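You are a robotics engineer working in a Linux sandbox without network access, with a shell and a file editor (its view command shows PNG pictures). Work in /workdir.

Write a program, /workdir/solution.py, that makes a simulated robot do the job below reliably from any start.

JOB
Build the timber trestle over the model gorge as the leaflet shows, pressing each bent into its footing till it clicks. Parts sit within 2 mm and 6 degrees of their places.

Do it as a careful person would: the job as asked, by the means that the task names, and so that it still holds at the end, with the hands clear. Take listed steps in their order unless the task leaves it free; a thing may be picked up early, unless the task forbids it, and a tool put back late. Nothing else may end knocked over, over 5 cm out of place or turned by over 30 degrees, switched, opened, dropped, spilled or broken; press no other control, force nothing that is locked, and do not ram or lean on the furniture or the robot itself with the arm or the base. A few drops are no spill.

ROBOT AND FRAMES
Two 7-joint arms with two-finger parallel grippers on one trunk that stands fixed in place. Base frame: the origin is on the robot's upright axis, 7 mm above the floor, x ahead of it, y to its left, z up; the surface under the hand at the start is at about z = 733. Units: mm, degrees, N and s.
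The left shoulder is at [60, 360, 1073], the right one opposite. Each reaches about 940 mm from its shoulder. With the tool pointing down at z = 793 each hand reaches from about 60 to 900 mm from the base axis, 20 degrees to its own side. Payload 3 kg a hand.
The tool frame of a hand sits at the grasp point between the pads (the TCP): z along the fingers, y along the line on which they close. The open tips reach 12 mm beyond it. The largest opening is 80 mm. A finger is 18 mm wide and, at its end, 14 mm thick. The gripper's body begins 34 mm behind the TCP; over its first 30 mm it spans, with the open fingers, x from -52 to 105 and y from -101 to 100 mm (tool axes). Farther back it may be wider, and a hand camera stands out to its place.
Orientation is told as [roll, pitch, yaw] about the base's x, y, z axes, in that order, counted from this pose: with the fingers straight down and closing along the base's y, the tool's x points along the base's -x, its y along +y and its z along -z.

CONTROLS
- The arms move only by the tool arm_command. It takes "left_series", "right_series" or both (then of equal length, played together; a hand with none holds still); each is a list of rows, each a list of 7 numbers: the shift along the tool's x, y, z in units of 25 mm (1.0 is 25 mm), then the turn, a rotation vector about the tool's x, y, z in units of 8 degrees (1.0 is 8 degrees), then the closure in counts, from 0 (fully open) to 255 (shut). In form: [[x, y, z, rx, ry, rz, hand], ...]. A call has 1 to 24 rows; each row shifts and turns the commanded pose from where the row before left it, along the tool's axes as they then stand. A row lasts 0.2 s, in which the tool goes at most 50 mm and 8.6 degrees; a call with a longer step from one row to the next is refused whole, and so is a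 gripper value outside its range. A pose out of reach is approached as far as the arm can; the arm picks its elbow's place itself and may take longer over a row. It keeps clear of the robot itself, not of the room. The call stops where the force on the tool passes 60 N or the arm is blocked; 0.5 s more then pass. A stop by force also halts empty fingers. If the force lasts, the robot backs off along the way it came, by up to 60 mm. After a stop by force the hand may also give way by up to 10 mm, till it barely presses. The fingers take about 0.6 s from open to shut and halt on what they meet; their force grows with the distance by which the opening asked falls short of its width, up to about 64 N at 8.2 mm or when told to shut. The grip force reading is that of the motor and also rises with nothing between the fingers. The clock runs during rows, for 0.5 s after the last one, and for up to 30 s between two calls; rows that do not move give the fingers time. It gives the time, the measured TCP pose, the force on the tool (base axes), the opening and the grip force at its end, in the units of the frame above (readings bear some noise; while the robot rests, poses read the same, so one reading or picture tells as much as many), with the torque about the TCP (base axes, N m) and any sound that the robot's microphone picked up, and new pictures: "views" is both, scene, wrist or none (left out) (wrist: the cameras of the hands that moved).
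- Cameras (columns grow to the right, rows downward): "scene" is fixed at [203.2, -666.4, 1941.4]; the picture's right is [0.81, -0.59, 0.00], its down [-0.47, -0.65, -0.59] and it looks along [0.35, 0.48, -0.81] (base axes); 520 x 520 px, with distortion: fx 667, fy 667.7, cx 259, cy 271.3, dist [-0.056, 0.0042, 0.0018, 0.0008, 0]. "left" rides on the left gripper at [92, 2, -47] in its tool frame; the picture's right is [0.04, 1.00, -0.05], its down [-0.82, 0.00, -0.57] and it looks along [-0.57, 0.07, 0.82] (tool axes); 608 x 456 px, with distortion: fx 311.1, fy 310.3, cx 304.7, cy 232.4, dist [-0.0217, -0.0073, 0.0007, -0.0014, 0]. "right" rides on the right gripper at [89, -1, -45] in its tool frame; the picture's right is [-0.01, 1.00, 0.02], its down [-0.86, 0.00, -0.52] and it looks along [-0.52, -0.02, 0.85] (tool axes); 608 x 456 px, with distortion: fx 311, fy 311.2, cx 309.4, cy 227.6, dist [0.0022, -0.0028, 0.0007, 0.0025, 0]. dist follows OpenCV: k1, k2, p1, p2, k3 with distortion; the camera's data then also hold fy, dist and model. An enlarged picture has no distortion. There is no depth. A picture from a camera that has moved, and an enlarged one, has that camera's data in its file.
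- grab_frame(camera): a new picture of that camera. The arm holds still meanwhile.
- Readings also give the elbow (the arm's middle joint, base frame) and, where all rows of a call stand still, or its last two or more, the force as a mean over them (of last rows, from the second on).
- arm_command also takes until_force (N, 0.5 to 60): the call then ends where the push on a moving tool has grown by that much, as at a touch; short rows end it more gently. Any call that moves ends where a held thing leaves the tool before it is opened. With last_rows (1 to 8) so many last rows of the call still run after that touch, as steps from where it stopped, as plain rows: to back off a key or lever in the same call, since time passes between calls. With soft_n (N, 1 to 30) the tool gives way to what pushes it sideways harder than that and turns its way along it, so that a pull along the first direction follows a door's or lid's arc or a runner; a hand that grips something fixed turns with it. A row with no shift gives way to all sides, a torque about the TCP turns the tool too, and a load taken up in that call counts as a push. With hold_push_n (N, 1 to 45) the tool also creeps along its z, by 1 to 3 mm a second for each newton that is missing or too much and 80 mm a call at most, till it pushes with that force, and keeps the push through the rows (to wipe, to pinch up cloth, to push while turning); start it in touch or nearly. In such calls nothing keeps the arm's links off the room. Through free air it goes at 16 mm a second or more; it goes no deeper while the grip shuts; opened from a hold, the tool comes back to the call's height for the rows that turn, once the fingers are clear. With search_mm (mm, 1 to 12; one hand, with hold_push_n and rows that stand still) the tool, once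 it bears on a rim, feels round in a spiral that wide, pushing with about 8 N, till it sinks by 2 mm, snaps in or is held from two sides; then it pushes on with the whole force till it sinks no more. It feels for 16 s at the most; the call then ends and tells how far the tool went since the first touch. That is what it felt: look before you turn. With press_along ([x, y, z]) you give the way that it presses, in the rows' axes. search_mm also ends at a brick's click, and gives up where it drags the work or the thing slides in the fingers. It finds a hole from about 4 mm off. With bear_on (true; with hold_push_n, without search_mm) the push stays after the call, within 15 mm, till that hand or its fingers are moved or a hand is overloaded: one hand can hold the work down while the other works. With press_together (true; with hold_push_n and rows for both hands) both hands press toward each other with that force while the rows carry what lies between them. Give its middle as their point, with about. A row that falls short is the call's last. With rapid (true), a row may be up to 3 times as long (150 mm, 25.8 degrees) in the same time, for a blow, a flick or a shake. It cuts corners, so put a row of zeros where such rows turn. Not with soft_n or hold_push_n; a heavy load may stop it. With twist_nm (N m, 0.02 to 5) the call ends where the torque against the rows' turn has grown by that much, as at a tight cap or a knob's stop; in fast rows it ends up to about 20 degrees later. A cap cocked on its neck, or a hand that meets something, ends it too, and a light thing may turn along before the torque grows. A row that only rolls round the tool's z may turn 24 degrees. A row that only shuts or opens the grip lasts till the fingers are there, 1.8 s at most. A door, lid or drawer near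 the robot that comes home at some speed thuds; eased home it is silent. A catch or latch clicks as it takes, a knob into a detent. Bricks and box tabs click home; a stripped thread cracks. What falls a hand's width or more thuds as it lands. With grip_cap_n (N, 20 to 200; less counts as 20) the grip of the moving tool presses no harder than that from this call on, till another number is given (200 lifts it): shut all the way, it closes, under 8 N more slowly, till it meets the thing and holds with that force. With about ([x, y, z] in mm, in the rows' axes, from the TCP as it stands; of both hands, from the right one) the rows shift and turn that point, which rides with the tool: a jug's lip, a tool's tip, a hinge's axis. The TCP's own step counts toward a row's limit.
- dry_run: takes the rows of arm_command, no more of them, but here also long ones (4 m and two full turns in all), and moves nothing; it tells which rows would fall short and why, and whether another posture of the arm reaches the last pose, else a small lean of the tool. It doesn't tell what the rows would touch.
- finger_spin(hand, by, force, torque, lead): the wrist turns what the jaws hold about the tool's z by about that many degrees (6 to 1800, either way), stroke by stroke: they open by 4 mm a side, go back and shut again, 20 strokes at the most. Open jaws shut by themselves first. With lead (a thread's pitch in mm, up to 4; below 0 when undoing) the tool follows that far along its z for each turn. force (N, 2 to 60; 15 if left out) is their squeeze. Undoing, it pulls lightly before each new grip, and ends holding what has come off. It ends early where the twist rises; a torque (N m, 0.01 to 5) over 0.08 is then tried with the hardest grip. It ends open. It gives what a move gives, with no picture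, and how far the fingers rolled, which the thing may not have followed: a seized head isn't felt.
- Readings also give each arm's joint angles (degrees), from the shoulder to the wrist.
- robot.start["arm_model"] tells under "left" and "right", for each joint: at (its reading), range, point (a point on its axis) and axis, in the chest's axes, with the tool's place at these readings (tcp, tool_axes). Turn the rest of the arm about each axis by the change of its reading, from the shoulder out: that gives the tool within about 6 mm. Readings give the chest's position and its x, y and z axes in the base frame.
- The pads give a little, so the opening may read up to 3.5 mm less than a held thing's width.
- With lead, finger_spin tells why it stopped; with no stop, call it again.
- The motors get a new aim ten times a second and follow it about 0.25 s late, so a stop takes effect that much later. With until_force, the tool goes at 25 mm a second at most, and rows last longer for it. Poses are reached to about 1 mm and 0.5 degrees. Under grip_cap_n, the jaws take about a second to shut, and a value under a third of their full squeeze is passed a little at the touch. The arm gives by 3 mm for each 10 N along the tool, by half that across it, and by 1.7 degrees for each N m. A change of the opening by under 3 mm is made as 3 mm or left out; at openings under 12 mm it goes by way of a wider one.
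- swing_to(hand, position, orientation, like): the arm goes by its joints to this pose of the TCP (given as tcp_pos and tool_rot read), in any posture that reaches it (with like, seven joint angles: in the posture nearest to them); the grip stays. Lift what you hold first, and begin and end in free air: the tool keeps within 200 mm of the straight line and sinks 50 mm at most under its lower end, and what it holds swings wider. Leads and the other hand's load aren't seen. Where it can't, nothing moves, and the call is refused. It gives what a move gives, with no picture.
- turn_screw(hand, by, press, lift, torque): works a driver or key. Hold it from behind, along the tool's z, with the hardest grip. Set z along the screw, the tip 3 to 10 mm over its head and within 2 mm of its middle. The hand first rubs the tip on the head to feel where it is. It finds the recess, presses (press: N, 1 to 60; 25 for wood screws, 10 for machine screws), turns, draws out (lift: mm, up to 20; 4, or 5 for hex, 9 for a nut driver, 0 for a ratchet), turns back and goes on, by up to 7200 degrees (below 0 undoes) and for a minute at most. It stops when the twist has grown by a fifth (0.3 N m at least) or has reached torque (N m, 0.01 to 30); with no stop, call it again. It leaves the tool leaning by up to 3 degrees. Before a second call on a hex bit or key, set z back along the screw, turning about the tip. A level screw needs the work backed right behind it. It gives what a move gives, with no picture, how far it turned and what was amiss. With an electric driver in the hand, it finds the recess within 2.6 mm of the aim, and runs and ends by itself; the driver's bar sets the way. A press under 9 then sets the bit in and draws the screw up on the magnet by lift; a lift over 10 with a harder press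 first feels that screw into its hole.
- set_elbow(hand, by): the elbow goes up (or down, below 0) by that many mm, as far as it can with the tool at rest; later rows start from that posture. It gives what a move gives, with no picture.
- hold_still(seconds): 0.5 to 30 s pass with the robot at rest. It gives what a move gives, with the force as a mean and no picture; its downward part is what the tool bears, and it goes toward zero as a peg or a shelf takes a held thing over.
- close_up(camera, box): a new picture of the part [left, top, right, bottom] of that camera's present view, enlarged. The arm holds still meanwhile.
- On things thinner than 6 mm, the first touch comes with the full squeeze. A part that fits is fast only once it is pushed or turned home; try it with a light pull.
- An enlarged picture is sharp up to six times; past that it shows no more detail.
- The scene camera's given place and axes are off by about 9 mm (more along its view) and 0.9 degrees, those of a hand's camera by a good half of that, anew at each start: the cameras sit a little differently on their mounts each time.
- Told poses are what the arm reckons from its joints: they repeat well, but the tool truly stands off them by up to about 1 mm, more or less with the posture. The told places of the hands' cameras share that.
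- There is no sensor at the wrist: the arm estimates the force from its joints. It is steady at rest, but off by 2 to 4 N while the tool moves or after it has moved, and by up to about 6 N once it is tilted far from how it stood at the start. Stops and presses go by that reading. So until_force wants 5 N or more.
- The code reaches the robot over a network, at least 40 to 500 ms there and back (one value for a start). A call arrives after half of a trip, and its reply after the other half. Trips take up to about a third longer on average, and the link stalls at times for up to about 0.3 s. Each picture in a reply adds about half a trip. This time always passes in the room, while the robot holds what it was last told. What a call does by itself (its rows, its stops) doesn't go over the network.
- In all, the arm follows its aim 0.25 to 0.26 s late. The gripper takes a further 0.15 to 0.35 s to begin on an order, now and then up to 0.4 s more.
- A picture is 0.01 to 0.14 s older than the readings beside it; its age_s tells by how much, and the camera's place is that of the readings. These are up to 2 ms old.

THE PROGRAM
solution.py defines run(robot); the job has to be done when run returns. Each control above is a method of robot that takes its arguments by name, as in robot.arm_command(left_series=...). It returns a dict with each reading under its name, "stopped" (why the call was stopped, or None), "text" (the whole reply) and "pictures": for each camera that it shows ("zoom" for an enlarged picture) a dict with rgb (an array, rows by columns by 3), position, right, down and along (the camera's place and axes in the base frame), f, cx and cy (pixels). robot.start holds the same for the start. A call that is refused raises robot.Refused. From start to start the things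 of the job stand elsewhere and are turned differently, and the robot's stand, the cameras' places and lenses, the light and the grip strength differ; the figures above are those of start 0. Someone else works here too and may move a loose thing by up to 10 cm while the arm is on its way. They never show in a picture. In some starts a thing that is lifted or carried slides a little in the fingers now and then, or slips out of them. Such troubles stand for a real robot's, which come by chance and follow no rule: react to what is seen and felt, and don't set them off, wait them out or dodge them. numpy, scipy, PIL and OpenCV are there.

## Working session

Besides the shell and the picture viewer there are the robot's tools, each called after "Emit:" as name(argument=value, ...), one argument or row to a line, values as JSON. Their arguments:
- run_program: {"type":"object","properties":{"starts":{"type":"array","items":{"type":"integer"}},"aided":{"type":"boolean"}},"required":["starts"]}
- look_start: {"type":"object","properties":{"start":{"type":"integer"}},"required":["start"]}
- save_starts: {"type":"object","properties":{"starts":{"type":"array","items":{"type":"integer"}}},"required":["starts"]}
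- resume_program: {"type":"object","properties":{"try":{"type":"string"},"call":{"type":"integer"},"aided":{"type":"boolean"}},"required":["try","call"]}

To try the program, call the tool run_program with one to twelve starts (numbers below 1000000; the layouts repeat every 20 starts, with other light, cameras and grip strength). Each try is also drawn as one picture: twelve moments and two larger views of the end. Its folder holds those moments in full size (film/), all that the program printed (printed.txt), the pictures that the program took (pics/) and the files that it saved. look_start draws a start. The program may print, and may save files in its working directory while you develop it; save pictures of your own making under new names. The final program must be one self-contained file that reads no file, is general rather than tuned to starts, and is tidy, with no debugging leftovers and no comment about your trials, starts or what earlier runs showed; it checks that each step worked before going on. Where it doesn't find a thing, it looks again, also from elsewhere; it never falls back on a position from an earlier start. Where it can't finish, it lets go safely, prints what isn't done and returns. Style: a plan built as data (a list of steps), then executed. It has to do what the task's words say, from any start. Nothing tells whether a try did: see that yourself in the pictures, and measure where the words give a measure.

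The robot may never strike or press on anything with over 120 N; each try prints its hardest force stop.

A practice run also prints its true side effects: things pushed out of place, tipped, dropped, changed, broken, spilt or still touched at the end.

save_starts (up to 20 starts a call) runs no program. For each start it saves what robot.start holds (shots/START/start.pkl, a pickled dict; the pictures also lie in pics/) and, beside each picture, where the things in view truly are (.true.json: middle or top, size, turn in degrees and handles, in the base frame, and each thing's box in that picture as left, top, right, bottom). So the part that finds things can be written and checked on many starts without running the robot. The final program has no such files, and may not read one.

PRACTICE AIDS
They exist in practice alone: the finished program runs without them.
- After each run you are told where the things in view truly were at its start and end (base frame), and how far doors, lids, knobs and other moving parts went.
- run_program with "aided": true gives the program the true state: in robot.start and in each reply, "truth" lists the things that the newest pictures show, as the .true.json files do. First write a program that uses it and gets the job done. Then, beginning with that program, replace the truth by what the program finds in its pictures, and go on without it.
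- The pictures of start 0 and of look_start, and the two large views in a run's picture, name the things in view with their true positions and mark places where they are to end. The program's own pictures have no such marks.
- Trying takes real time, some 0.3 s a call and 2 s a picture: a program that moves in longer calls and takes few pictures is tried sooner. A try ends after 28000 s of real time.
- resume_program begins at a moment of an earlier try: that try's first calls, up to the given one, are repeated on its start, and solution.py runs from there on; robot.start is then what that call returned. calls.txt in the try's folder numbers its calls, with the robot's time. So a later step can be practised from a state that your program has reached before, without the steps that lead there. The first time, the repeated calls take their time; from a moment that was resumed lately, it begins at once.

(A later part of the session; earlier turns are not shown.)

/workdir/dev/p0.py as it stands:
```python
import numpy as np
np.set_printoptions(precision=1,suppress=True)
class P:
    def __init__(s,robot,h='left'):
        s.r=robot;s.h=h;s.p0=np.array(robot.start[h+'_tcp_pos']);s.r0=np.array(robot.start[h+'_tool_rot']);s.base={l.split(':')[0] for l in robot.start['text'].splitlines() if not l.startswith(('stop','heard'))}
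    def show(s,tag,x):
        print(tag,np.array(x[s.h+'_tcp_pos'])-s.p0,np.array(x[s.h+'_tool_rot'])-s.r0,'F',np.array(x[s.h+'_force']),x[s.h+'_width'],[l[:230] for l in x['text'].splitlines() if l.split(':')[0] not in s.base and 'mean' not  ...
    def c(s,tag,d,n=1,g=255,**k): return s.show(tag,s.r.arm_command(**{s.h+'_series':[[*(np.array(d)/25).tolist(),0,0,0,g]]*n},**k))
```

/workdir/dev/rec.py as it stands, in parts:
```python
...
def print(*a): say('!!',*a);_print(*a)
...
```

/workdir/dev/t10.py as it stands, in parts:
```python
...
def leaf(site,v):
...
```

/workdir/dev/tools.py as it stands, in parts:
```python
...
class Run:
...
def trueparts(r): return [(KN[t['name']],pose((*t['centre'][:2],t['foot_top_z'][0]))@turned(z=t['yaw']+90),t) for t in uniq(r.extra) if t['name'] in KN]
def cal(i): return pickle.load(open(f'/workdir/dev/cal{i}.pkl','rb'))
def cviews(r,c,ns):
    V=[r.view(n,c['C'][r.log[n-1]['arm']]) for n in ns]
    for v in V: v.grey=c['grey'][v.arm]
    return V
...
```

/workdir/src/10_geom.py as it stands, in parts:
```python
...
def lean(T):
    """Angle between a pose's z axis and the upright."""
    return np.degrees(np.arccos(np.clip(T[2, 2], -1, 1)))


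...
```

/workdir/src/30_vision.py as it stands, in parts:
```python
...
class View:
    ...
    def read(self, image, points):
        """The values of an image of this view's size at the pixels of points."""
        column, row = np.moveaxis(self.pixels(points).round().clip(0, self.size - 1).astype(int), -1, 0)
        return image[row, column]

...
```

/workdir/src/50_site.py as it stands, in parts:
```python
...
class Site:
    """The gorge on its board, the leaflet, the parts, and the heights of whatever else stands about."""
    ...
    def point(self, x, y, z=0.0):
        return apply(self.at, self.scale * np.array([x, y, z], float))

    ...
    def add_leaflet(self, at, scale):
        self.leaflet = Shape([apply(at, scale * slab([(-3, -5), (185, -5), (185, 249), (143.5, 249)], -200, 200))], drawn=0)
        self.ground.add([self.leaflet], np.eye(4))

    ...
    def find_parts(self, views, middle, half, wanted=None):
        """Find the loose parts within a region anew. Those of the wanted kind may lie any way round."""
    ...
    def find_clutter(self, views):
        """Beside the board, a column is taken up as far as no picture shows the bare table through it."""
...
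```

```bash
cd /workdir
awk '/close_up/{n++} n==25' runs/013_start0/calls.txt | head -4; grep "^\[ 2[45] " runs/013_start0/log.txt | cut -c1-100 | tail -7
```

```text
91 183.6 s close_up
92 186.0 s arm_command
93 187.9 s arm_command
94 190.6 s arm_command
[ 24  175]      settle [ 0.42 -0.39 -0.75  0.25  0.18 -0.34] [-0.   -1.06 -3.    0.28 -0.11 -0.2 ]
[ 25  176]    in hand [ 0.15  0.01 -0.09 -0.08 -0.24 -0.03] 0.88 [597]
[ 25  176]    drift [-0.08  0.13  0.04 -0.02  0.   -0.04] 0.98 1470
[ 25  179]    touch [0.01 0.25 1.12] [-0.14 -0.41  0.35] [1.1 0.4 0. ] 0
[ 25  182]    press 14 [ 0.81 -0.25  1.12] [-0.14 -0.41  0.35] [1.4 0.6 0.1] 0 5.9
[ 25  188]    press 32 [ 0.31 -0.55 -0.08] [-0.22 -0.62  0.25] [0.8 2.1 0.5] 1 5.9
[ 25  193]    ** moving in picture (np.float64(0.36266475860072267), np.float64(0.0890603421714759))
```

Emit:
resume_program(
  try="013_start0",
  call=91,
)

```text
start 0: the program ran to its end; ended at 201 s after 13 calls; force stops 0; side effects: none; picture: runs/017_start0/film.png
truly, at the start (base frame, mm): stone abutment middle [792.0, -232.0, 755.0], turned -142.0 degrees; fire barrel platform middle [490.0, -77.0, 742.0], turned -86.0 degrees; stone abutment middle [872.0, -280.0, 742.0], turned -152.0 degrees; fire barrel platform middle [536.0, -210.0, 742.0], turned -104.0 degrees; stringer span middle [631.0, -225.0, 752.0], turned -84.0 degrees; stringer span middle [685.0, -220.0, 752.0], turned -84.0 degrees; stringer span middle [739.0, -215.0, 752.0], turned -84.0 degrees; bridge track middle [635.0, 5.0, 758.0], turned -84.0 degrees; short trestle bent middle [598.0, 295.0, 765.0], turned 85.0 degrees; medium trestle bent middle [712.0, 248.0, 775.0], turned 93.0 degrees; tall trestle bent middle [621.0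, 201.0, 781.0], turned 93.0 degrees; medium trestle bent middle [713.0, 301.0, 775.0], turned 83.0 degrees; short trestle bent middle [615.0, 228.0, 765.0], turned 96.0 degrees; model gorge middle [713.0, 13.0, 779.0], turned -84.0 degrees; trestle board middle [692.0, 11.0, 743.0], turned -84.0 degrees
truly, at the end (base frame, mm): stone abutment middle [792.0, -232.0, 755.0], turned -142.0 degrees; fire barrel platform middle [490.0, -77.0, 742.0], turned -86.0 degrees; stone abutment middle [872.0, -280.0, 742.0], turned -152.0 degrees; fire barrel platform middle [536.0, -210.0, 742.0], turned -104.0 degrees; stringer span middle [631.0, -225.0, 752.0], turned -84.0 degrees; stringer span middle [685.0, -220.0, 752.0], turned -84.0 degrees; stringer span middle [739.0, -215.0, 752.0], turned -84.0 degrees; bridge track middle [635.0, 5.0, 758.0], turned -84.0 degrees; short trestle bent middle [598.0, 295.0, 765.0], turned 85.0 degrees; medium trestle bent middle [712.0, 248.0, 775.0], turned 93.0 degrees; tall trestle bent middle [713.0, 13.0, 793.0], turned 96.0 degrees; medium trestle bent middle [713.0, 301.0, 775.0], turned 83.0 degrees; short trestle bent middle [615.0, 228.0, 765.0], turned 96.0 degrees; model gorge middle [713.0, 13.0, 779.0], turned -84.0 degrees; trestle board middle [692.0, 11.0, 743.0], turned -84.0 degrees; trestle leaflet middle [942.0, -10.0, 858.0], turned -86.0 degrees
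9.5]', 'left_tool_rot: [-0.3, -1.0, 5.8]', 'left_force: [5.2, -1.1, 23.2]', 'left_wrist_torque: [-0.13, -0.14, -0.11]', 'left_width: 0.0', 'left_finger_force: 48.5', 'left_joint angles: [25.3, 49.5, 3.6, 78.5, -3.9, 51.1, 35.8]', 'left_elbow: [323.2, 230.0, 1216.0]', 'right_tcp_pos: [329.9, -500.2, 1069.9]', 'right_tool_rot: [0.2, 0.1, 0.1]', 'right_force: [0.2, 0.5, -0.1]', 'right_wrist_torque: [-0.19, -0.19, -0.11]', 'right_width: 80.0', 'right_finger_force: 0.1', 'right_joint angles: [-17.2, -46.2, -9.4, 158.8, -7.2, 67.4, -21.0]', 'right_elbow: [-108.1, -322.0, 1350.0]', "left joints allow a turn about the tool's z of: [270.0, -100.0]", 'chest position: [-0.4, 0.1, 1072.8]', 'chest axes: [[1.0, 0.0, 0.0005], [0.0, 1.0, 0.0], [-0.0005, 0.0, 1.0]]', 'heard: snap']
back [-0.1  0.1  7.5] [0.3 0.  0. ] F [ 0.3 -0.1  0.1] 0.0 ['time_s: 200.0', 'left_tcp_pos: [712.5, 12.7, 840.0]', 'left_tool_rot: [0.3, 0.0, 5.8]', 'left_force: [0.3, -0.1, 0.1]', 'left_wrist_torque: [-0.08, -0.05, -0.08]', 'left_width: 0.0', 'left_finger_force: 48.6', 'left_joint angles: [25.4, 50.2, 3.7, 76.8, -3.8, 53.3, 35.7]', 'left_elbow: [324.7, 229.2, 1211.9]', 'right_tcp_pos: [330.4, -500.1, 1069.8]', 'right_tool_rot: [0.2, 0.1, 0.1]', 'right_force: [0.2, 0.6, -0.1]', 'right_wrist_torque: [-0.19, -0.19, -0.11]', 'right_width: 80.0', 'right_finger_force: 0.0', 'right_joint angles: [-17.1, -46.2, -9.4, 158.8, -7.2, 67.4, -21.0]', 'right_elbow: [-108.1, -322.0, 1350.0]', "left joints allow a turn about the tool's z of: [260.0, -100.0]", 'chest position: [-0.0, 0.1, 1072.8]', 'chest axes: [[1.0, 0.0, 0.0001], [0.0, 1.0, 0.0], [-0.0001, 0.0, 1.0]]']
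up [ 0.2  0.4 48.1] [0.3 0.  0. ] F [0.8 0.4 0. ] 0.0 ['time_s: 201.4', 'left_tcp_pos: [712.8, 13.0, 880.6]', 'left_tool_rot: [0.3, 0.0, 5.8]', 'left_force: [0.8, 0.4, 0.0]', 'left_wrist_torque: [0.01, 0.1, -0.18]', 'left_width: 0.0', 'left_finger_force: 48.3', 'left_joint angles: [25.3, 46.6, 3.8, 77.0, -3.6, 56.8, 35.6]', 'left_elbow: [316.0, 233.2, 1230.9]', 'right_tcp_pos: [330.5, -500.2, 1069.7]', 'right_tool_rot: [0.2, 0.1, 0.1]', 'right_force: [0.4, 0.6, -0.2]', 'right_wrist_torque: [-0.18, -0.18, -0.11]', 'right_width: 80.0', 'right_finger_force: 0.1', 'right_joint angles: [-17.2, -46.2, -9.4, 158.8, -7.2, 67.4, -21.0]', 'right_elbow: [-108.1, -322.0, 1350.0]', "left joints allow a turn about the tool's z of: [260.0, -90.0]", 'chest position: [0.2, 0.1, 1072.8]', 'chest axes: [[1.0, 0.0, -0.0001], [0.0, 1.0, 0.0], [0.0001, 0.0, 1.0]]']
```

```bash
cd /workdir
cat > dev/t17.py <<'EOF'
"offline survey -> dev/siteNN.pkl"
import sys;_a=sys.argv;__name__='x';exec(open('/workdir/dev/t10.py').read())
import warnings;warnings.simplefilter('ignore')
for i in map(int,_a[1:]):
    r=Run(i);c=cal(i);site=Site(c['G'],c['s']);V=cviews(r,c,(1,7,8,9,15,16,17,18));t0=time.time()
    sc,red,L,k=leaf(site,V[-1]);site.add_leaflet(L,k)
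    site.find_parts(V,site.point(-20,0),(380,580));site.find_clutter(V[1:7]);TP=trueparts(r)
    bad=[(n,t['centre'],t['tilt']) for n,T,t in TP if min([np.linalg.norm(p.middle-t['centre']) for p in site.parts if p.kind.name==n]+[999])>4]
    print(i,f'{time.time()-t0:.0f}s',len(site.parts),len(TP),' '.join(f'{p.kind.name[:2]}{p.fit.score:.2f}'+(f'L{lean(p.at):.0f}' if lean(p.at)>8 else '') for p in site.parts),bad,flush=True)
    pickle.dump((site.at,site.scale,L,k,[(p.kind.name,p.at) for p in site.parts],site.clutter.heights.astype(np.float16)),open(f'/workdir/dev/site{i}.pkl','wb'))
EOF
export OMP_NUM_THREADS=1 OPENBLAS_NUM_THREADS=1; (python3 dev/t17.py $(seq 40 49) > /tmp/a.txt 2>&1 &  python3 dev/t17.py $(seq 50 59) > /tmp/b.txt 2>&1; wait); cat /tmp/a.txt /tmp/b.txt
```

```text
40 17s 11 13 tr0.60 st0.88 st0.84 st0.79 me0.84 me0.87 ta0.74 sh0.79 pl0.86 ab0.85 ab0.81 [('platform', [490.0, -77.0, 742.0], 0), ('short bent', [615.0, 228.0, 765.0], 0)]
41 23s 12 13 tr0.58 st0.88 st0.88 st0.82 me0.83 me0.81 ta0.61 sh0.64 pl0.83 pl0.82 ab0.86 ab0.83 [('short bent', [628.0, 200.0, 770.0], 0)]
42 19s 12 13 tr0.54 st0.87 st0.83 st0.81 me0.78 ta0.65 me0.70 sh0.67 pl0.82 pl0.76 ab0.83 ab0.82 [('short bent', [595.0, 275.0, 777.0], 0)]
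43 19s 13 13 tr0.63 st0.79 st0.78 st0.79 me0.90 me0.78 ta0.66 sh0.82 sh0.49 pl0.88 pl0.79 ab0.84 ab0.69L91 []
44 18s 12 13 tr0.60 st0.78 st0.74 st0.73 me0.83 me0.80 ta0.70 sh0.76 pl0.72L102 pl0.79 ab0.68L89 ab0.81 [('short bent', [600.0, 161.0, 774.0], 0)]
45 22s 11 13 tr0.67 st0.85 st0.83 st0.81 me0.71 me0.75 ta0.69 pl0.74 pl0.64 ab0.81 ab0.74 [('track', [640.0, 32.0, 760.0], 0), ('short bent', [664.0, 282.0, 768.0], 0), ('short bent', [674.0, 250.0, 768.0], 0)]
46 17s 12 13 tr0.55 st0.85 st0.86 st0.87 me0.79 me0.86 ta0.79 sh0.69 pl0.77 pl0.81 ab0.90 ab0.83 [('short bent', [646.0, 231.0, 769.0], 0)]
47 23s 12 13 tr0.53 st0.85 st0.82 st0.83 ta0.68 me0.84 me0.76 sh0.79 pl0.84 pl0.79 ab0.79 ab0.57 [('short bent', [613.0, 233.0, 774.0], 0), ('abutment', [822.0, -73.0, 763.0], 0)]
48 17s 12 13 tr0.62 st0.86 st0.84 st0.83 me0.80 ta0.67 me0.78 sh0.75 pl0.86 pl0.90 ab0.84L90 ab0.77 [('short bent', [653.0, 274.0, 766.0], 0)]
49 17s 11 13 tr0.54 st0.75 st0.75 st0.76 me0.85 me0.83 ta0.65 pl0.80 pl0.79 ab0.86 ab0.79 [('track', [609.0, -63.0, 763.0], 0), ('short bent', [613.0, 168.0, 770.0], 0), ('short bent', [614.0, 212.0, 770.0], 0)]
50 19s 12 13 tr0.49 st0.83 st0.81 st0.80 me0.76 ta0.75 me0.76 sh0.75 pl0.76 pl0.84 ab0.79 ab0.80 [('short bent', [673.0, 120.0, 770.0], 0)]
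51 19s 12 13 tr0.59 st0.87 st0.86 st0.87 me0.84 me0.78 ta0.65 sh0.70 pl0.85 pl0.90 ab0.86 ab0.87 [('short bent', [596.0, 220.0, 777.0], 0)]
52 19s 12 13 tr0.60 st0.81 st0.82 st0.78 ta0.76 me0.81 me0.87 sh0.80 pl0.73 pl0.77 ab0.82 ab0.80 [('track', [649.0, 103.0, 759.0], 0), ('short bent', [638.0, 327.0, 766.0], 0)]
53 20s 12 13 tr0.63 st0.82 st0.82 st0.83 me0.87 me0.88 ta0.81 sh0.80 pl0.92 pl0.71 ab0.83 ab0.86 [('short bent', [615.0, 128.0, 775.0], 0)]
54 26s 12 13 tr0.61 st0.82 st0.83 st0.83 me0.80 me0.77 ta0.64 sh0.79 pl0.68L103 pl0.79 ab0.84 ab0.50L179 [('short bent', [657.0, 229.0, 771.0], 0), ('abutment', [853.0, -74.0, 756.0], 24)]
55 19s 12 13 tr0.56 st0.86 st0.84 st0.83 ta0.81 me0.78 me0.72 sh0.75 pl0.87 pl0.86 ab0.84 ab0.84 [('short bent', [623.0, 133.0, 771.0], 0)]
56 20s 11 13 tr0.57 st0.78 st0.86 st0.84 me0.82 me0.91 ta0.80 pl0.83 pl0.92 ab0.85 ab0.74L90 [('track', [665.0, -122.0, 771.0], 0), ('short bent', [687.0, 115.0, 779.0], 0), ('short bent', [695.0, 147.0, 779.0], 0)]
57 31s 13 13 tr0.56 st0.71 st0.74 st0.73 me0.82 me0.72 ta0.60 sh0.84 sh0.59 pl0.73 pl0.71 ab0.79 ab0.55L90 [('track', [601.0, -59.0, 771.0], 0)]
58 17s 13 13 tr0.61 st0.83 st0.85 st0.80 me0.83 me0.83 ta0.83 sh0.84 sh0.84 pl0.91 pl0.80 ab0.84 ab0.84 []
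59 18s 13 13 tr0.65 st0.82 st0.83 st0.79 me0.77 me0.85 ta0.64 sh0.74 sh0.66 pl0.86 pl0.89 ab0.74 ab0.88 []
```

```bash
cd /workdir && ls . src dev runs && wc -l src/*.py && cat src/10_geom.py src/20_kit.py
```

```text
.:
dev
mont.py
pics
runs
shots
solution.py
src
start0

dev:
cal40.pkl
cal41.pkl
cal42.pkl
cal43.pkl
cal44.pkl
cal45.pkl
cal46.pkl
cal47.pkl
cal48.pkl
cal49.pkl
cal50.pkl
cal51.pkl
cal52.pkl
cal53.pkl
cal54.pkl
cal55.pkl
cal56.pkl
cal57.pkl
cal58.pkl
cal59.pkl
e1.py
e2.py
e3.py
e4.py
e5.py
e6.py
lay.py
mg.py
mk.sh
mp.py
ov.py
p0.py
rec.py
site40.pkl
site41.pkl
site42.pkl
site43.pkl
site44.pkl
site45.pkl
site46.pkl
site47.pkl
site48.pkl
site49.pkl
site50.pkl
site51.pkl
site52.pkl
site53.pkl
site54.pkl
site55.pkl
site56.pkl
site57.pkl
site58.pkl
site59.pkl
sub.py
t1.py
t10.py
t11.py
t12.py
t13.py
t14.py
t15.py
t16.py
t17.py
t2.py
t3.py
t4.py
t5.py
t6.py
t7.py
t8.py
t9.py
tools.py
xlib.py

runs:
002_start10
003_start10
005_start2
006_start2
007_start2
008_start2
009_start44
009_start56
010_start40
010_start41
010_start42
010_start43
010_start45
010_start46
010_start47
010_start48
010_start49
011_start50
011_start51
011_start52
011_start53
011_start54
011_start55
011_start57
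011_start58
011_start59
012_start2
013_start0
013_start2
013_start5
013_start7
014_start0
015_start0
016_start0
017_start0

src:
10_geom.py
20_kit.py
30_vision.py
40_arm.py
50_site.py
60_grasp.py
70_survey.py
80_build.py
  169 src/10_geom.py
  156 src/20_kit.py
  330 src/30_vision.py
  187 src/40_arm.py
  211 src/50_site.py
  117 src/60_grasp.py
  249 src/70_survey.py
  234 src/80_build.py
 1653 total
import itertools
from dataclasses import dataclass
from functools import lru_cache

import cv2
import numpy as np
from scipy.optimize import least_squares
from scipy.spatial.transform import Rotation


# ---------------------------------------------------------------- poses (4 x 4, mm and degrees)

def pose(at=(0, 0, 0), turn=None):
    T = np.eye(4)
    T[:3, 3] = at
    if turn is not None:
        T[:3, :3] = turn
    return T


def spin(vector):
    return cv2.Rodrigues(np.radians(np.asarray(vector, float)))[0]


def spin_of(R):
    return Rotation.from_matrix(R[:3, :3]).as_rotvec(degrees=True)


def shift(x=0.0, y=0.0, z=0.0):
    return pose((x, y, z))


def turned(x=0.0, y=0.0, z=0.0):
    return pose(turn=spin((x, y, z)))


def inverse(T):
    return pose(-T[:3, :3].T @ T[:3, 3], T[:3, :3].T)


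def apply(T, points):
    return np.asarray(points, float) @ T[:3, :3].T + T[:3, 3]


def nudged(T, by):
    """T shifted by by[:3] and turned about its own origin by by[3:6], both in the parent's axes."""
    return pose(T[:3, 3] + by[:3], spin(by[3:6]) @ T[:3, :3])


def gap(A, B):
    """Distance and angle between two poses."""
    return np.linalg.norm(A[:3, 3] - B[:3, 3]), np.linalg.norm(spin_of(A[:3, :3].T @ B[:3, :3]))


def between(A, B, share):
    return nudged(A, share * np.r_[B[:3, 3] - A[:3, 3], spin_of(B[:3, :3] @ A[:3, :3].T)])


def unit(v):
    v = np.asarray(v, float)
    return v / np.maximum(np.linalg.norm(v, axis=-1, keepdims=True), 1e-9)


def heading(T):
    return np.degrees(np.arctan2(T[1, 0], T[0, 0]))


def lean(T):
    """Angle between a pose's z axis and the upright."""
    return np.degrees(np.arccos(np.clip(T[2, 2], -1, 1)))


# ---------------------------------------------------------------- solids

def ring(x, y, z, at=(0, 0)):
    return np.array([(at[0] + a * x / 2, at[1] + b * y / 2, z) for a, b in ((-1, -1), (1, -1), (1, 1), (-1, 1))])


def block(x, y, low, high, at=(0, 0), taper=0.0):
    """A solid is a lower and an upper ring of corners. This one is x by y at its foot."""
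    return np.array([ring(x, y, low, at), ring(x - 2 * taper, y - 2 * taper, high, at)])


def drum(lower, upper, low, high, sides=16):
    a = np.arange(sides) * 2 * np.pi / sides
    return np.array([np.c_[r * np.cos(a), r * np.sin(a), np.full(sides, z)] for r, z in ((lower, low), (upper, high))])


def faces(solid):
    """Outward planes (normal, offset) of a solid: its sides, then its foot and its top."""
    low, high = solid
    normals = unit(np.r_[np.cross(np.roll(low, -1, 0) - low, high - low),
                         [np.cross(low[1] - low[0], low[2] - low[1]), np.cross(high[1] - high[0], high[2] - high[1])]])
    points = np.r_[low, low[:1], high[:1]]
    normals *= np.sign(((points - solid.mean((0, 1))) * normals).sum(1))[:, None]
    return np.c_[normals, -(normals * points).sum(1)]


def skin(solids, pitch):
    """Points all over the surfaces of solids."""
    points = []
    for low, high in solids:
        n = len(low)
        quads = [(low[i], low[(i + 1) % n], high[i], high[(i + 1) % n]) for i in range(n)]
        for a, b, c, d in quads + [end[[0, n // 4, 3 * n // 4, n // 2]] for end in (low, high)]:
            across, up = (int(np.linalg.norm(p - a) / pitch) + 2 for p in (b, c))
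            points.append(np.linspace(np.linspace(a, b, across), np.linspace(c, d, across), up).reshape(-1, 3))
    return np.unique(np.concatenate(points).round(2), axis=0)


class Shape:
    """A union of convex solids, with points along the edges of the first `drawn` of them."""

    def __init__(self, solids, drawn=None, step=1.0):
        self.solids = solids
        planes = [faces(s) for s in solids]
        self.planes = np.concatenate(planes)
        self.firsts = np.cumsum([0] + [len(p) for p in planes[:-1]])
        self.corners = np.concatenate([s.reshape(-1, 3) for s in solids])
        self.low, self.high = self.corners.min(0), self.corners.max(0)
        self.middle = (self.low + self.high) / 2
        self.radius = np.linalg.norm(self.corners - self.middle, axis=1).max()
        if drawn != 0:
            self._sample_edges(planes[:drawn], step)

    def _sample_edges(self, planes, step):
        rows, first = [], 0
        for plane in planes:
            n = len(plane) - 2
            for i in range(n):
                j = (i + 1) % n
                for a, b, other, smooth in ((i, j, n, 0), (n + i, n + j, n + 1, 0), (j, n + j, j, n > 4)):
                    count = max(1, int(np.linalg.norm(self.corners[first + a] - self.corners[first + b]) / step))
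                    rows += [(first + a, first + b, (k + 1) / (count + 1), smooth, *plane[i, :3], *plane[other, :3])
                             for k in range(count)]
            first += 2 * n
        rows = np.array(rows)
        a, b = self.corners[rows[:, 0].astype(int)], self.corners[rows[:, 1].astype(int)]
        points, one, two = a + rows[:, 2:3] * (b - a), rows[:, 4:7], rows[:, 7:10]
        keep = np.all([self.distance(points + 0.04 * p - 0.02 * q) > 0.004 for p, q in ((one, two), (two, one))], 0)
        self.samples = rows[keep, :3]
        self.lengths = np.linalg.norm(b - a, axis=1)[keep]
        self.points, self.along, self.smooth = points[keep], unit(b - a)[keep], rows[keep, 3] > 0
        self.sides = np.array([one[keep], two[keep]])

    def distance(self, points):
        """A lower bound of the distance to the shape; negative inside it."""
        return np.maximum.reduceat(points @ self.planes[:, :3].T + self.planes[:, 3], self.firsts, 1).min(1)

    def hides(self, eye, points, grow=-0.03):
        """Which of the points cannot be seen from the eye."""
        hidden = np.linalg.norm(np.cross(unit(points - eye), self.middle - eye), axis=1) < self.radius + 2
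        if hidden.any():
            start = np.float32(self.planes[:, :3] @ eye + self.planes[:, 3] - grow)
            rate = np.float32(points[hidden] - eye) @ np.float32(self.planes[:, :3].T)
            cut = -start / np.where(np.abs(rate) < 1e-6, 1e-6, rate)
            enter = np.maximum.reduceat(np.where(rate < -1e-6, cut, 0), self.firsts, 1)
            leave = np.minimum.reduceat(np.where(rate < -1e-6, 1, np.minimum(cut, 1)), self.firsts, 1)
            hidden[hidden] = (enter < leave).any(1)
        return hidden

    def edges_seen(self, eye, among=slice(None)):
        """Indices of the edge points that show from the eye."""
        index = np.arange(len(self.points))[among]
        front = (self.sides[:, index] * unit(eye - self.points[index])).sum(2) > 0
        index = index[np.where(self.smooth[index], front[0] ^ front[1], front[0] | front[1])]
        return index[~self.hides(eye, self.points[index])]


# ---------------------------------------------------------------- the kit
# Sizes are those of the kit's drawing; one scale, measured on the gorge, applies to all of them.
# The gorge's frame lies under its middle on the board: x across it away from the robot, y along it.
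# Every part's frame lies under its middle, and is parallel to the gorge's once the part is built in.

FOOTINGS = ((0, 56.5, 16.5), (50, 48.5, 30.5), (-50, 48.5, 30.5), (100, 40.5, 50.5), (-100, 40.5, 50.5))
TERRAIN = ((0, 8), (18, 8), (62, 22), (88, 36), (112, 42), (127, 65.9), (150, 65.9))
HOLDERS = (((-83, 196), 56.5), ((-83, 241), 40.5), ((-83, 286), 40.5), ((30, 241), 48.5), ((30, 286), 48.5))
GRASS = np.array([(x, side * y, z) for x in (-32, 32) for side in (-1, 1)
                  for y, z in ((30, 12), (75, 29), (118, 50), (140, 66))])
RIMS = np.array([(x, y + side * 5.7, top) for y, _, top in FOOTINGS for side in (-1, 1) for x in (-15, 0, 15)])
BOARD_THICKNESS = 14.0
USUAL_SCALE = 0.955


def walls(x, y, wall_x, wall_y, low, high, at=(0, 0)):
    """Four walls round an opening of x by y."""
    return [solid for side in (-1, 1) for solid in (
        block(x + 2 * wall_x, wall_y, low, high, (at[0], at[1] + side * (y + wall_y) / 2)),
        block(wall_x, y, low, high, (at[0] + side * (x + wall_x) / 2, at[1])))]


def peg(x, y, low, high, at=(0, 0)):
    return [block(x, y, low, high - 1.5, at), block(x, y, high - 1.5, high, at, taper=1)]


def slab(outline, near, far):
    """A solid from four (x, z) corners, drawn out along y."""
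    return np.array([[(x, y, z) for x, z in outline] for y in (near, far)], float)


def terrain_solids():
    return [slab([(side * a, 0), (side * b, 0), (side * b, zb), (side * a, za)], -42, 42)[..., [1, 0, 2]]
            for side in (-1, 1) for (a, za), (b, zb) in itertools.pairwise(TERRAIN)]


def footing_solids():
    return ([solid for y, length, top in FOOTINGS for solid in walls(length, 7.5, 3.85, 3.85, 1, top, (0, y))]
            + [solid for y in (-139, 139) for solid in peg(22, 8, 66.2, 70.5, (0, y))])


@lru_cache(None)
def gorge_shape(scale):
    """The gorge, with the edges of its footings and end pegs."""
    floors = [block(length, 7.5, 1, top - 4.5, (0, y)) for y, length, top in FOOTINGS]
    drawn = footing_solids()
    return Shape([scale * solid for solid in drawn + terrain_solids() + floors], len(drawn), 0.7)


def holder_solids():
    return [walls(length, 7.5, 3.85, 3.85, -2, 5.8, at) for at, length in HOLDERS]


def fixture_solids():
    """The board, the gorge's corner brackets and the bents' holders."""
    return [block(260, 640, -BOARD_THICKNESS, 0, (-22, 0)),
            *[block(29, 29, 0, 8, (x, y)) for x in (-35, 35) for y in (-144, 144)], *itertools.chain(*holder_solids())]


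# The leaflet's frame lies at the middle of its lower edge. On the sheet, x runs up and y to the left.
SHEET = turned(y=-60)
PLAN_VIEW = SHEET @ shift(43.6, -95.6)
PLAN_SCALE = 175 / 300
SHEET_FOOT = 4.3


def leaflet_shape(scale):
    """The sheet and, on it, the drawing of the trestle from above."""
    return Shape([scale * apply(SHEET, block(286.4, 400, -0.3, 0, (143.2, 0))),
                  scale * apply(PLAN_VIEW, PLAN_SCALE * block(84, 300, 0, 0.2))], step=3)


def bent_solids(sill, height, cap):
    foot, under = sill / 2 - 3, height - 5
    solids = [block(sill, 7, 0, 6), block(cap, 8, under, height)]
    solids += [np.array([ring(3.8, 3.8, 6, (k * foot, 0)), ring(3.8, 3.8, under, (k * 12, 0))])
               for k in (-1, -1 / 3, 1 / 3, 1)]
    pegs = [(5.2, -29), (5.2, 29)] if cap > sill else [(18, 0)]
    solids += [solid for length, x in pegs for solid in peg(length, 5.2, height, height + 3.5, (x, 0))]
    storeys = np.linspace((foot, 7), (12, under - 1), 3 if height > 50 else 2)
    braces = [[(-a, za - 1.3), (b, zb - 1.3), (b, zb + 1.3), (-a, za + 1.3)]
              for (a, za), (b, zb) in [*itertools.pairwise(storeys), *zip(storeys[1:-1], storeys[1:-1])]]
    return solids + [slab(brace, 1.9, 2.8) * (side, side, 1) for brace in braces for side in (-1, 1)]


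@dataclass
class Grip:
    """Two opposite faces of a part: the point between them, the axis across them and their distance."""
    point: np.ndarray
    axis: np.ndarray
    width: float
    cost: float = 0.0


class Kind:
    """One sort of part. rests: turns that lay it on its other faces; core: points that show its colour."""

    def __init__(self, name, count, scale, solids, hull, grips, rests, core, colour, symmetry=2, raised=0.0, sketch=None,
                 drawn=None):
        self.name, self.count, self.colour, self.raised = name, count, colour, scale * raised
        self.shape = Shape([scale * s for s in solids], drawn, 0.7)
        self.sketch = Shape([scale * s for s in sketch or solids])
        self.hull = Shape([scale * s for s in hull], drawn=0)
        self.skin = skin(self.hull.solids, 5)
        self.core = scale * np.array(core, float)
        self.grips = [Grip(scale * np.array(p, float), unit(a), scale * w, c) for p, a, w, c in grips]
        self.twins = [turned(z=360 * k / symmetry) for k in range(symmetry)]
        self.rests = [self.grounded(turned(*turn)) for turn in [(0, 0, 0), *rests]]

    def grounded(self, turn):
        """The pose with that turn in which the part's middle is over the origin and its lowest point at z = 0."""
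        x, y, _ = apply(turn, self.shape.middle)
        return shift(-x, -y, -apply(turn, self.shape.corners)[:, 2].min()) @ turn


def make_kinds(scale):
    X, Y, Z = np.eye(3)
    kinds = []
    for name, count, sill, height, cap in (
            ("tall bent", 1, 56, 72, 34), ("medium bent", 2, 48, 58, 76), ("short bent", 2, 40, 38, 34)):
        solids = bent_solids(sill, height, cap)
        kinds.append(Kind(
            name, count, scale, solids,
            hull=[np.array([ring(sill + 2, 7, 0), ring(29, 7, height)]), block(cap, 8, height - 5, height + 3.5)],
            grips=[*[((x, 0, height - 2.5), Y, 8, abs(x) / 2) for x in (0, -7, 7)],
                   ((0, 0, height - 2.5), X, cap, 15), ((0, 0, 3), X, sill, 20)],
            rests=[(90, 0, 0)], sketch=solids[:6], drawn=6, colour="dark timber",
            core=[*[k * s[0].mean(0) + (1 - k) * s[1].mean(0) for s in solids[2:6] for k in (0.25, 0.75)],
                  *[(k * (length - 6), 0, z) for length, z in ((sill, 3), (cap, height - 2)) for k in (-0.5, -0.3, 0.3, 0.5)]]))
    kinds.append(Kind(
        "abutment", 2, scale, [*walls(22.6, 8.6, 9.95, 5.95, 0, 5), block(42.5, 20.5, 5, 17.9)],
        hull=[block(42.5, 20.5, 0, 18)],
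        grips=[((0, 0, 10), Y, 20, 0), ((0, 0, 10), X, 42, 1), ((0, 0, 9), Z, 18, 2)],
        rests=[(90, 0, 0), (180, 0, 0), (0, 90, 0)], sketch=[block(42.5, 20.5, 0, 18)], colour="stone",
        core=[(x, y, z) for x in (-16, 16) for y in (-5, 5) for z in (5, 13)]))
    kinds.append(Kind(
        "stringer", 3, scale, [*walls(8.8, 88, 8.6, 5.4, 0, 9), block(8.8, 20, 0, 9), block(7, 7, 9, 11.9, taper=0.9)],
        hull=[block(26, 99, 0, 9), block(7, 7, 9, 12)],
        grips=[*[((0, y, 7), X, 26, abs(y) / 3) for y in (0, -25, 25)], ((0, 25, 4.5), Z, 9, 10)],
        rests=[(0, 90, 0), (90, 0, 0), (176.5, 0, 0)], colour="light timber",
        core=[(x, y, 6) for x in (-8.5, 8.5) for y in (-42, -21, 0, 21, 42)]))
    kinds.append(Kind(
        "track", 1, scale,
        [block(33, 299, 0, 4), block(1.1, 299, 6.2, 8.2, (-8.8, 0)), block(1.1, 299, 6.2, 8.2, (8.8, 0)),
         *[block(31, 3.6, 4, 6.2, (0, y)) for y in np.arange(46) * 6.5 - 146.25]],
        hull=[block(33, 299, 0, 8.3)], grips=[((0, y, 4), X, 33, abs(y) / 3) for y in (0, -22, 22)],
        rests=[(0, 180, 0)], raised=8, sketch=[block(32, 299, 0, 6)], colour="sleepers",
        core=[(x, side * y, 5) for side in (-1, 1) for x in (-4, 4) for y in (40, 110, 140, 146)]))
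    kinds.append(Kind(
        "platform", 2, scale, [block(18, 18, 0, 5), drum(5.4, 6.3, 5, 8.3), drum(6.3, 6.3, 8.3, 15), drum(6.3, 5.5, 15, 19)],
        hull=[block(18, 18, 0, 5), drum(6.3, 6.3, 5, 19, 8)],
        grips=[((0, 0, 13), axis, 12.4, cost) for axis, cost in ((X, 0), (Y, 0), (X + Y, 2), (X - Y, 2))],
        rests=[(104, 0, 0), (180, 0, 0)], colour="red", core=[(0, 0, 12), (0, 0, 15), (0, 0, 17)], symmetry=4))
    return {kind.name: kind for kind in kinds}
```

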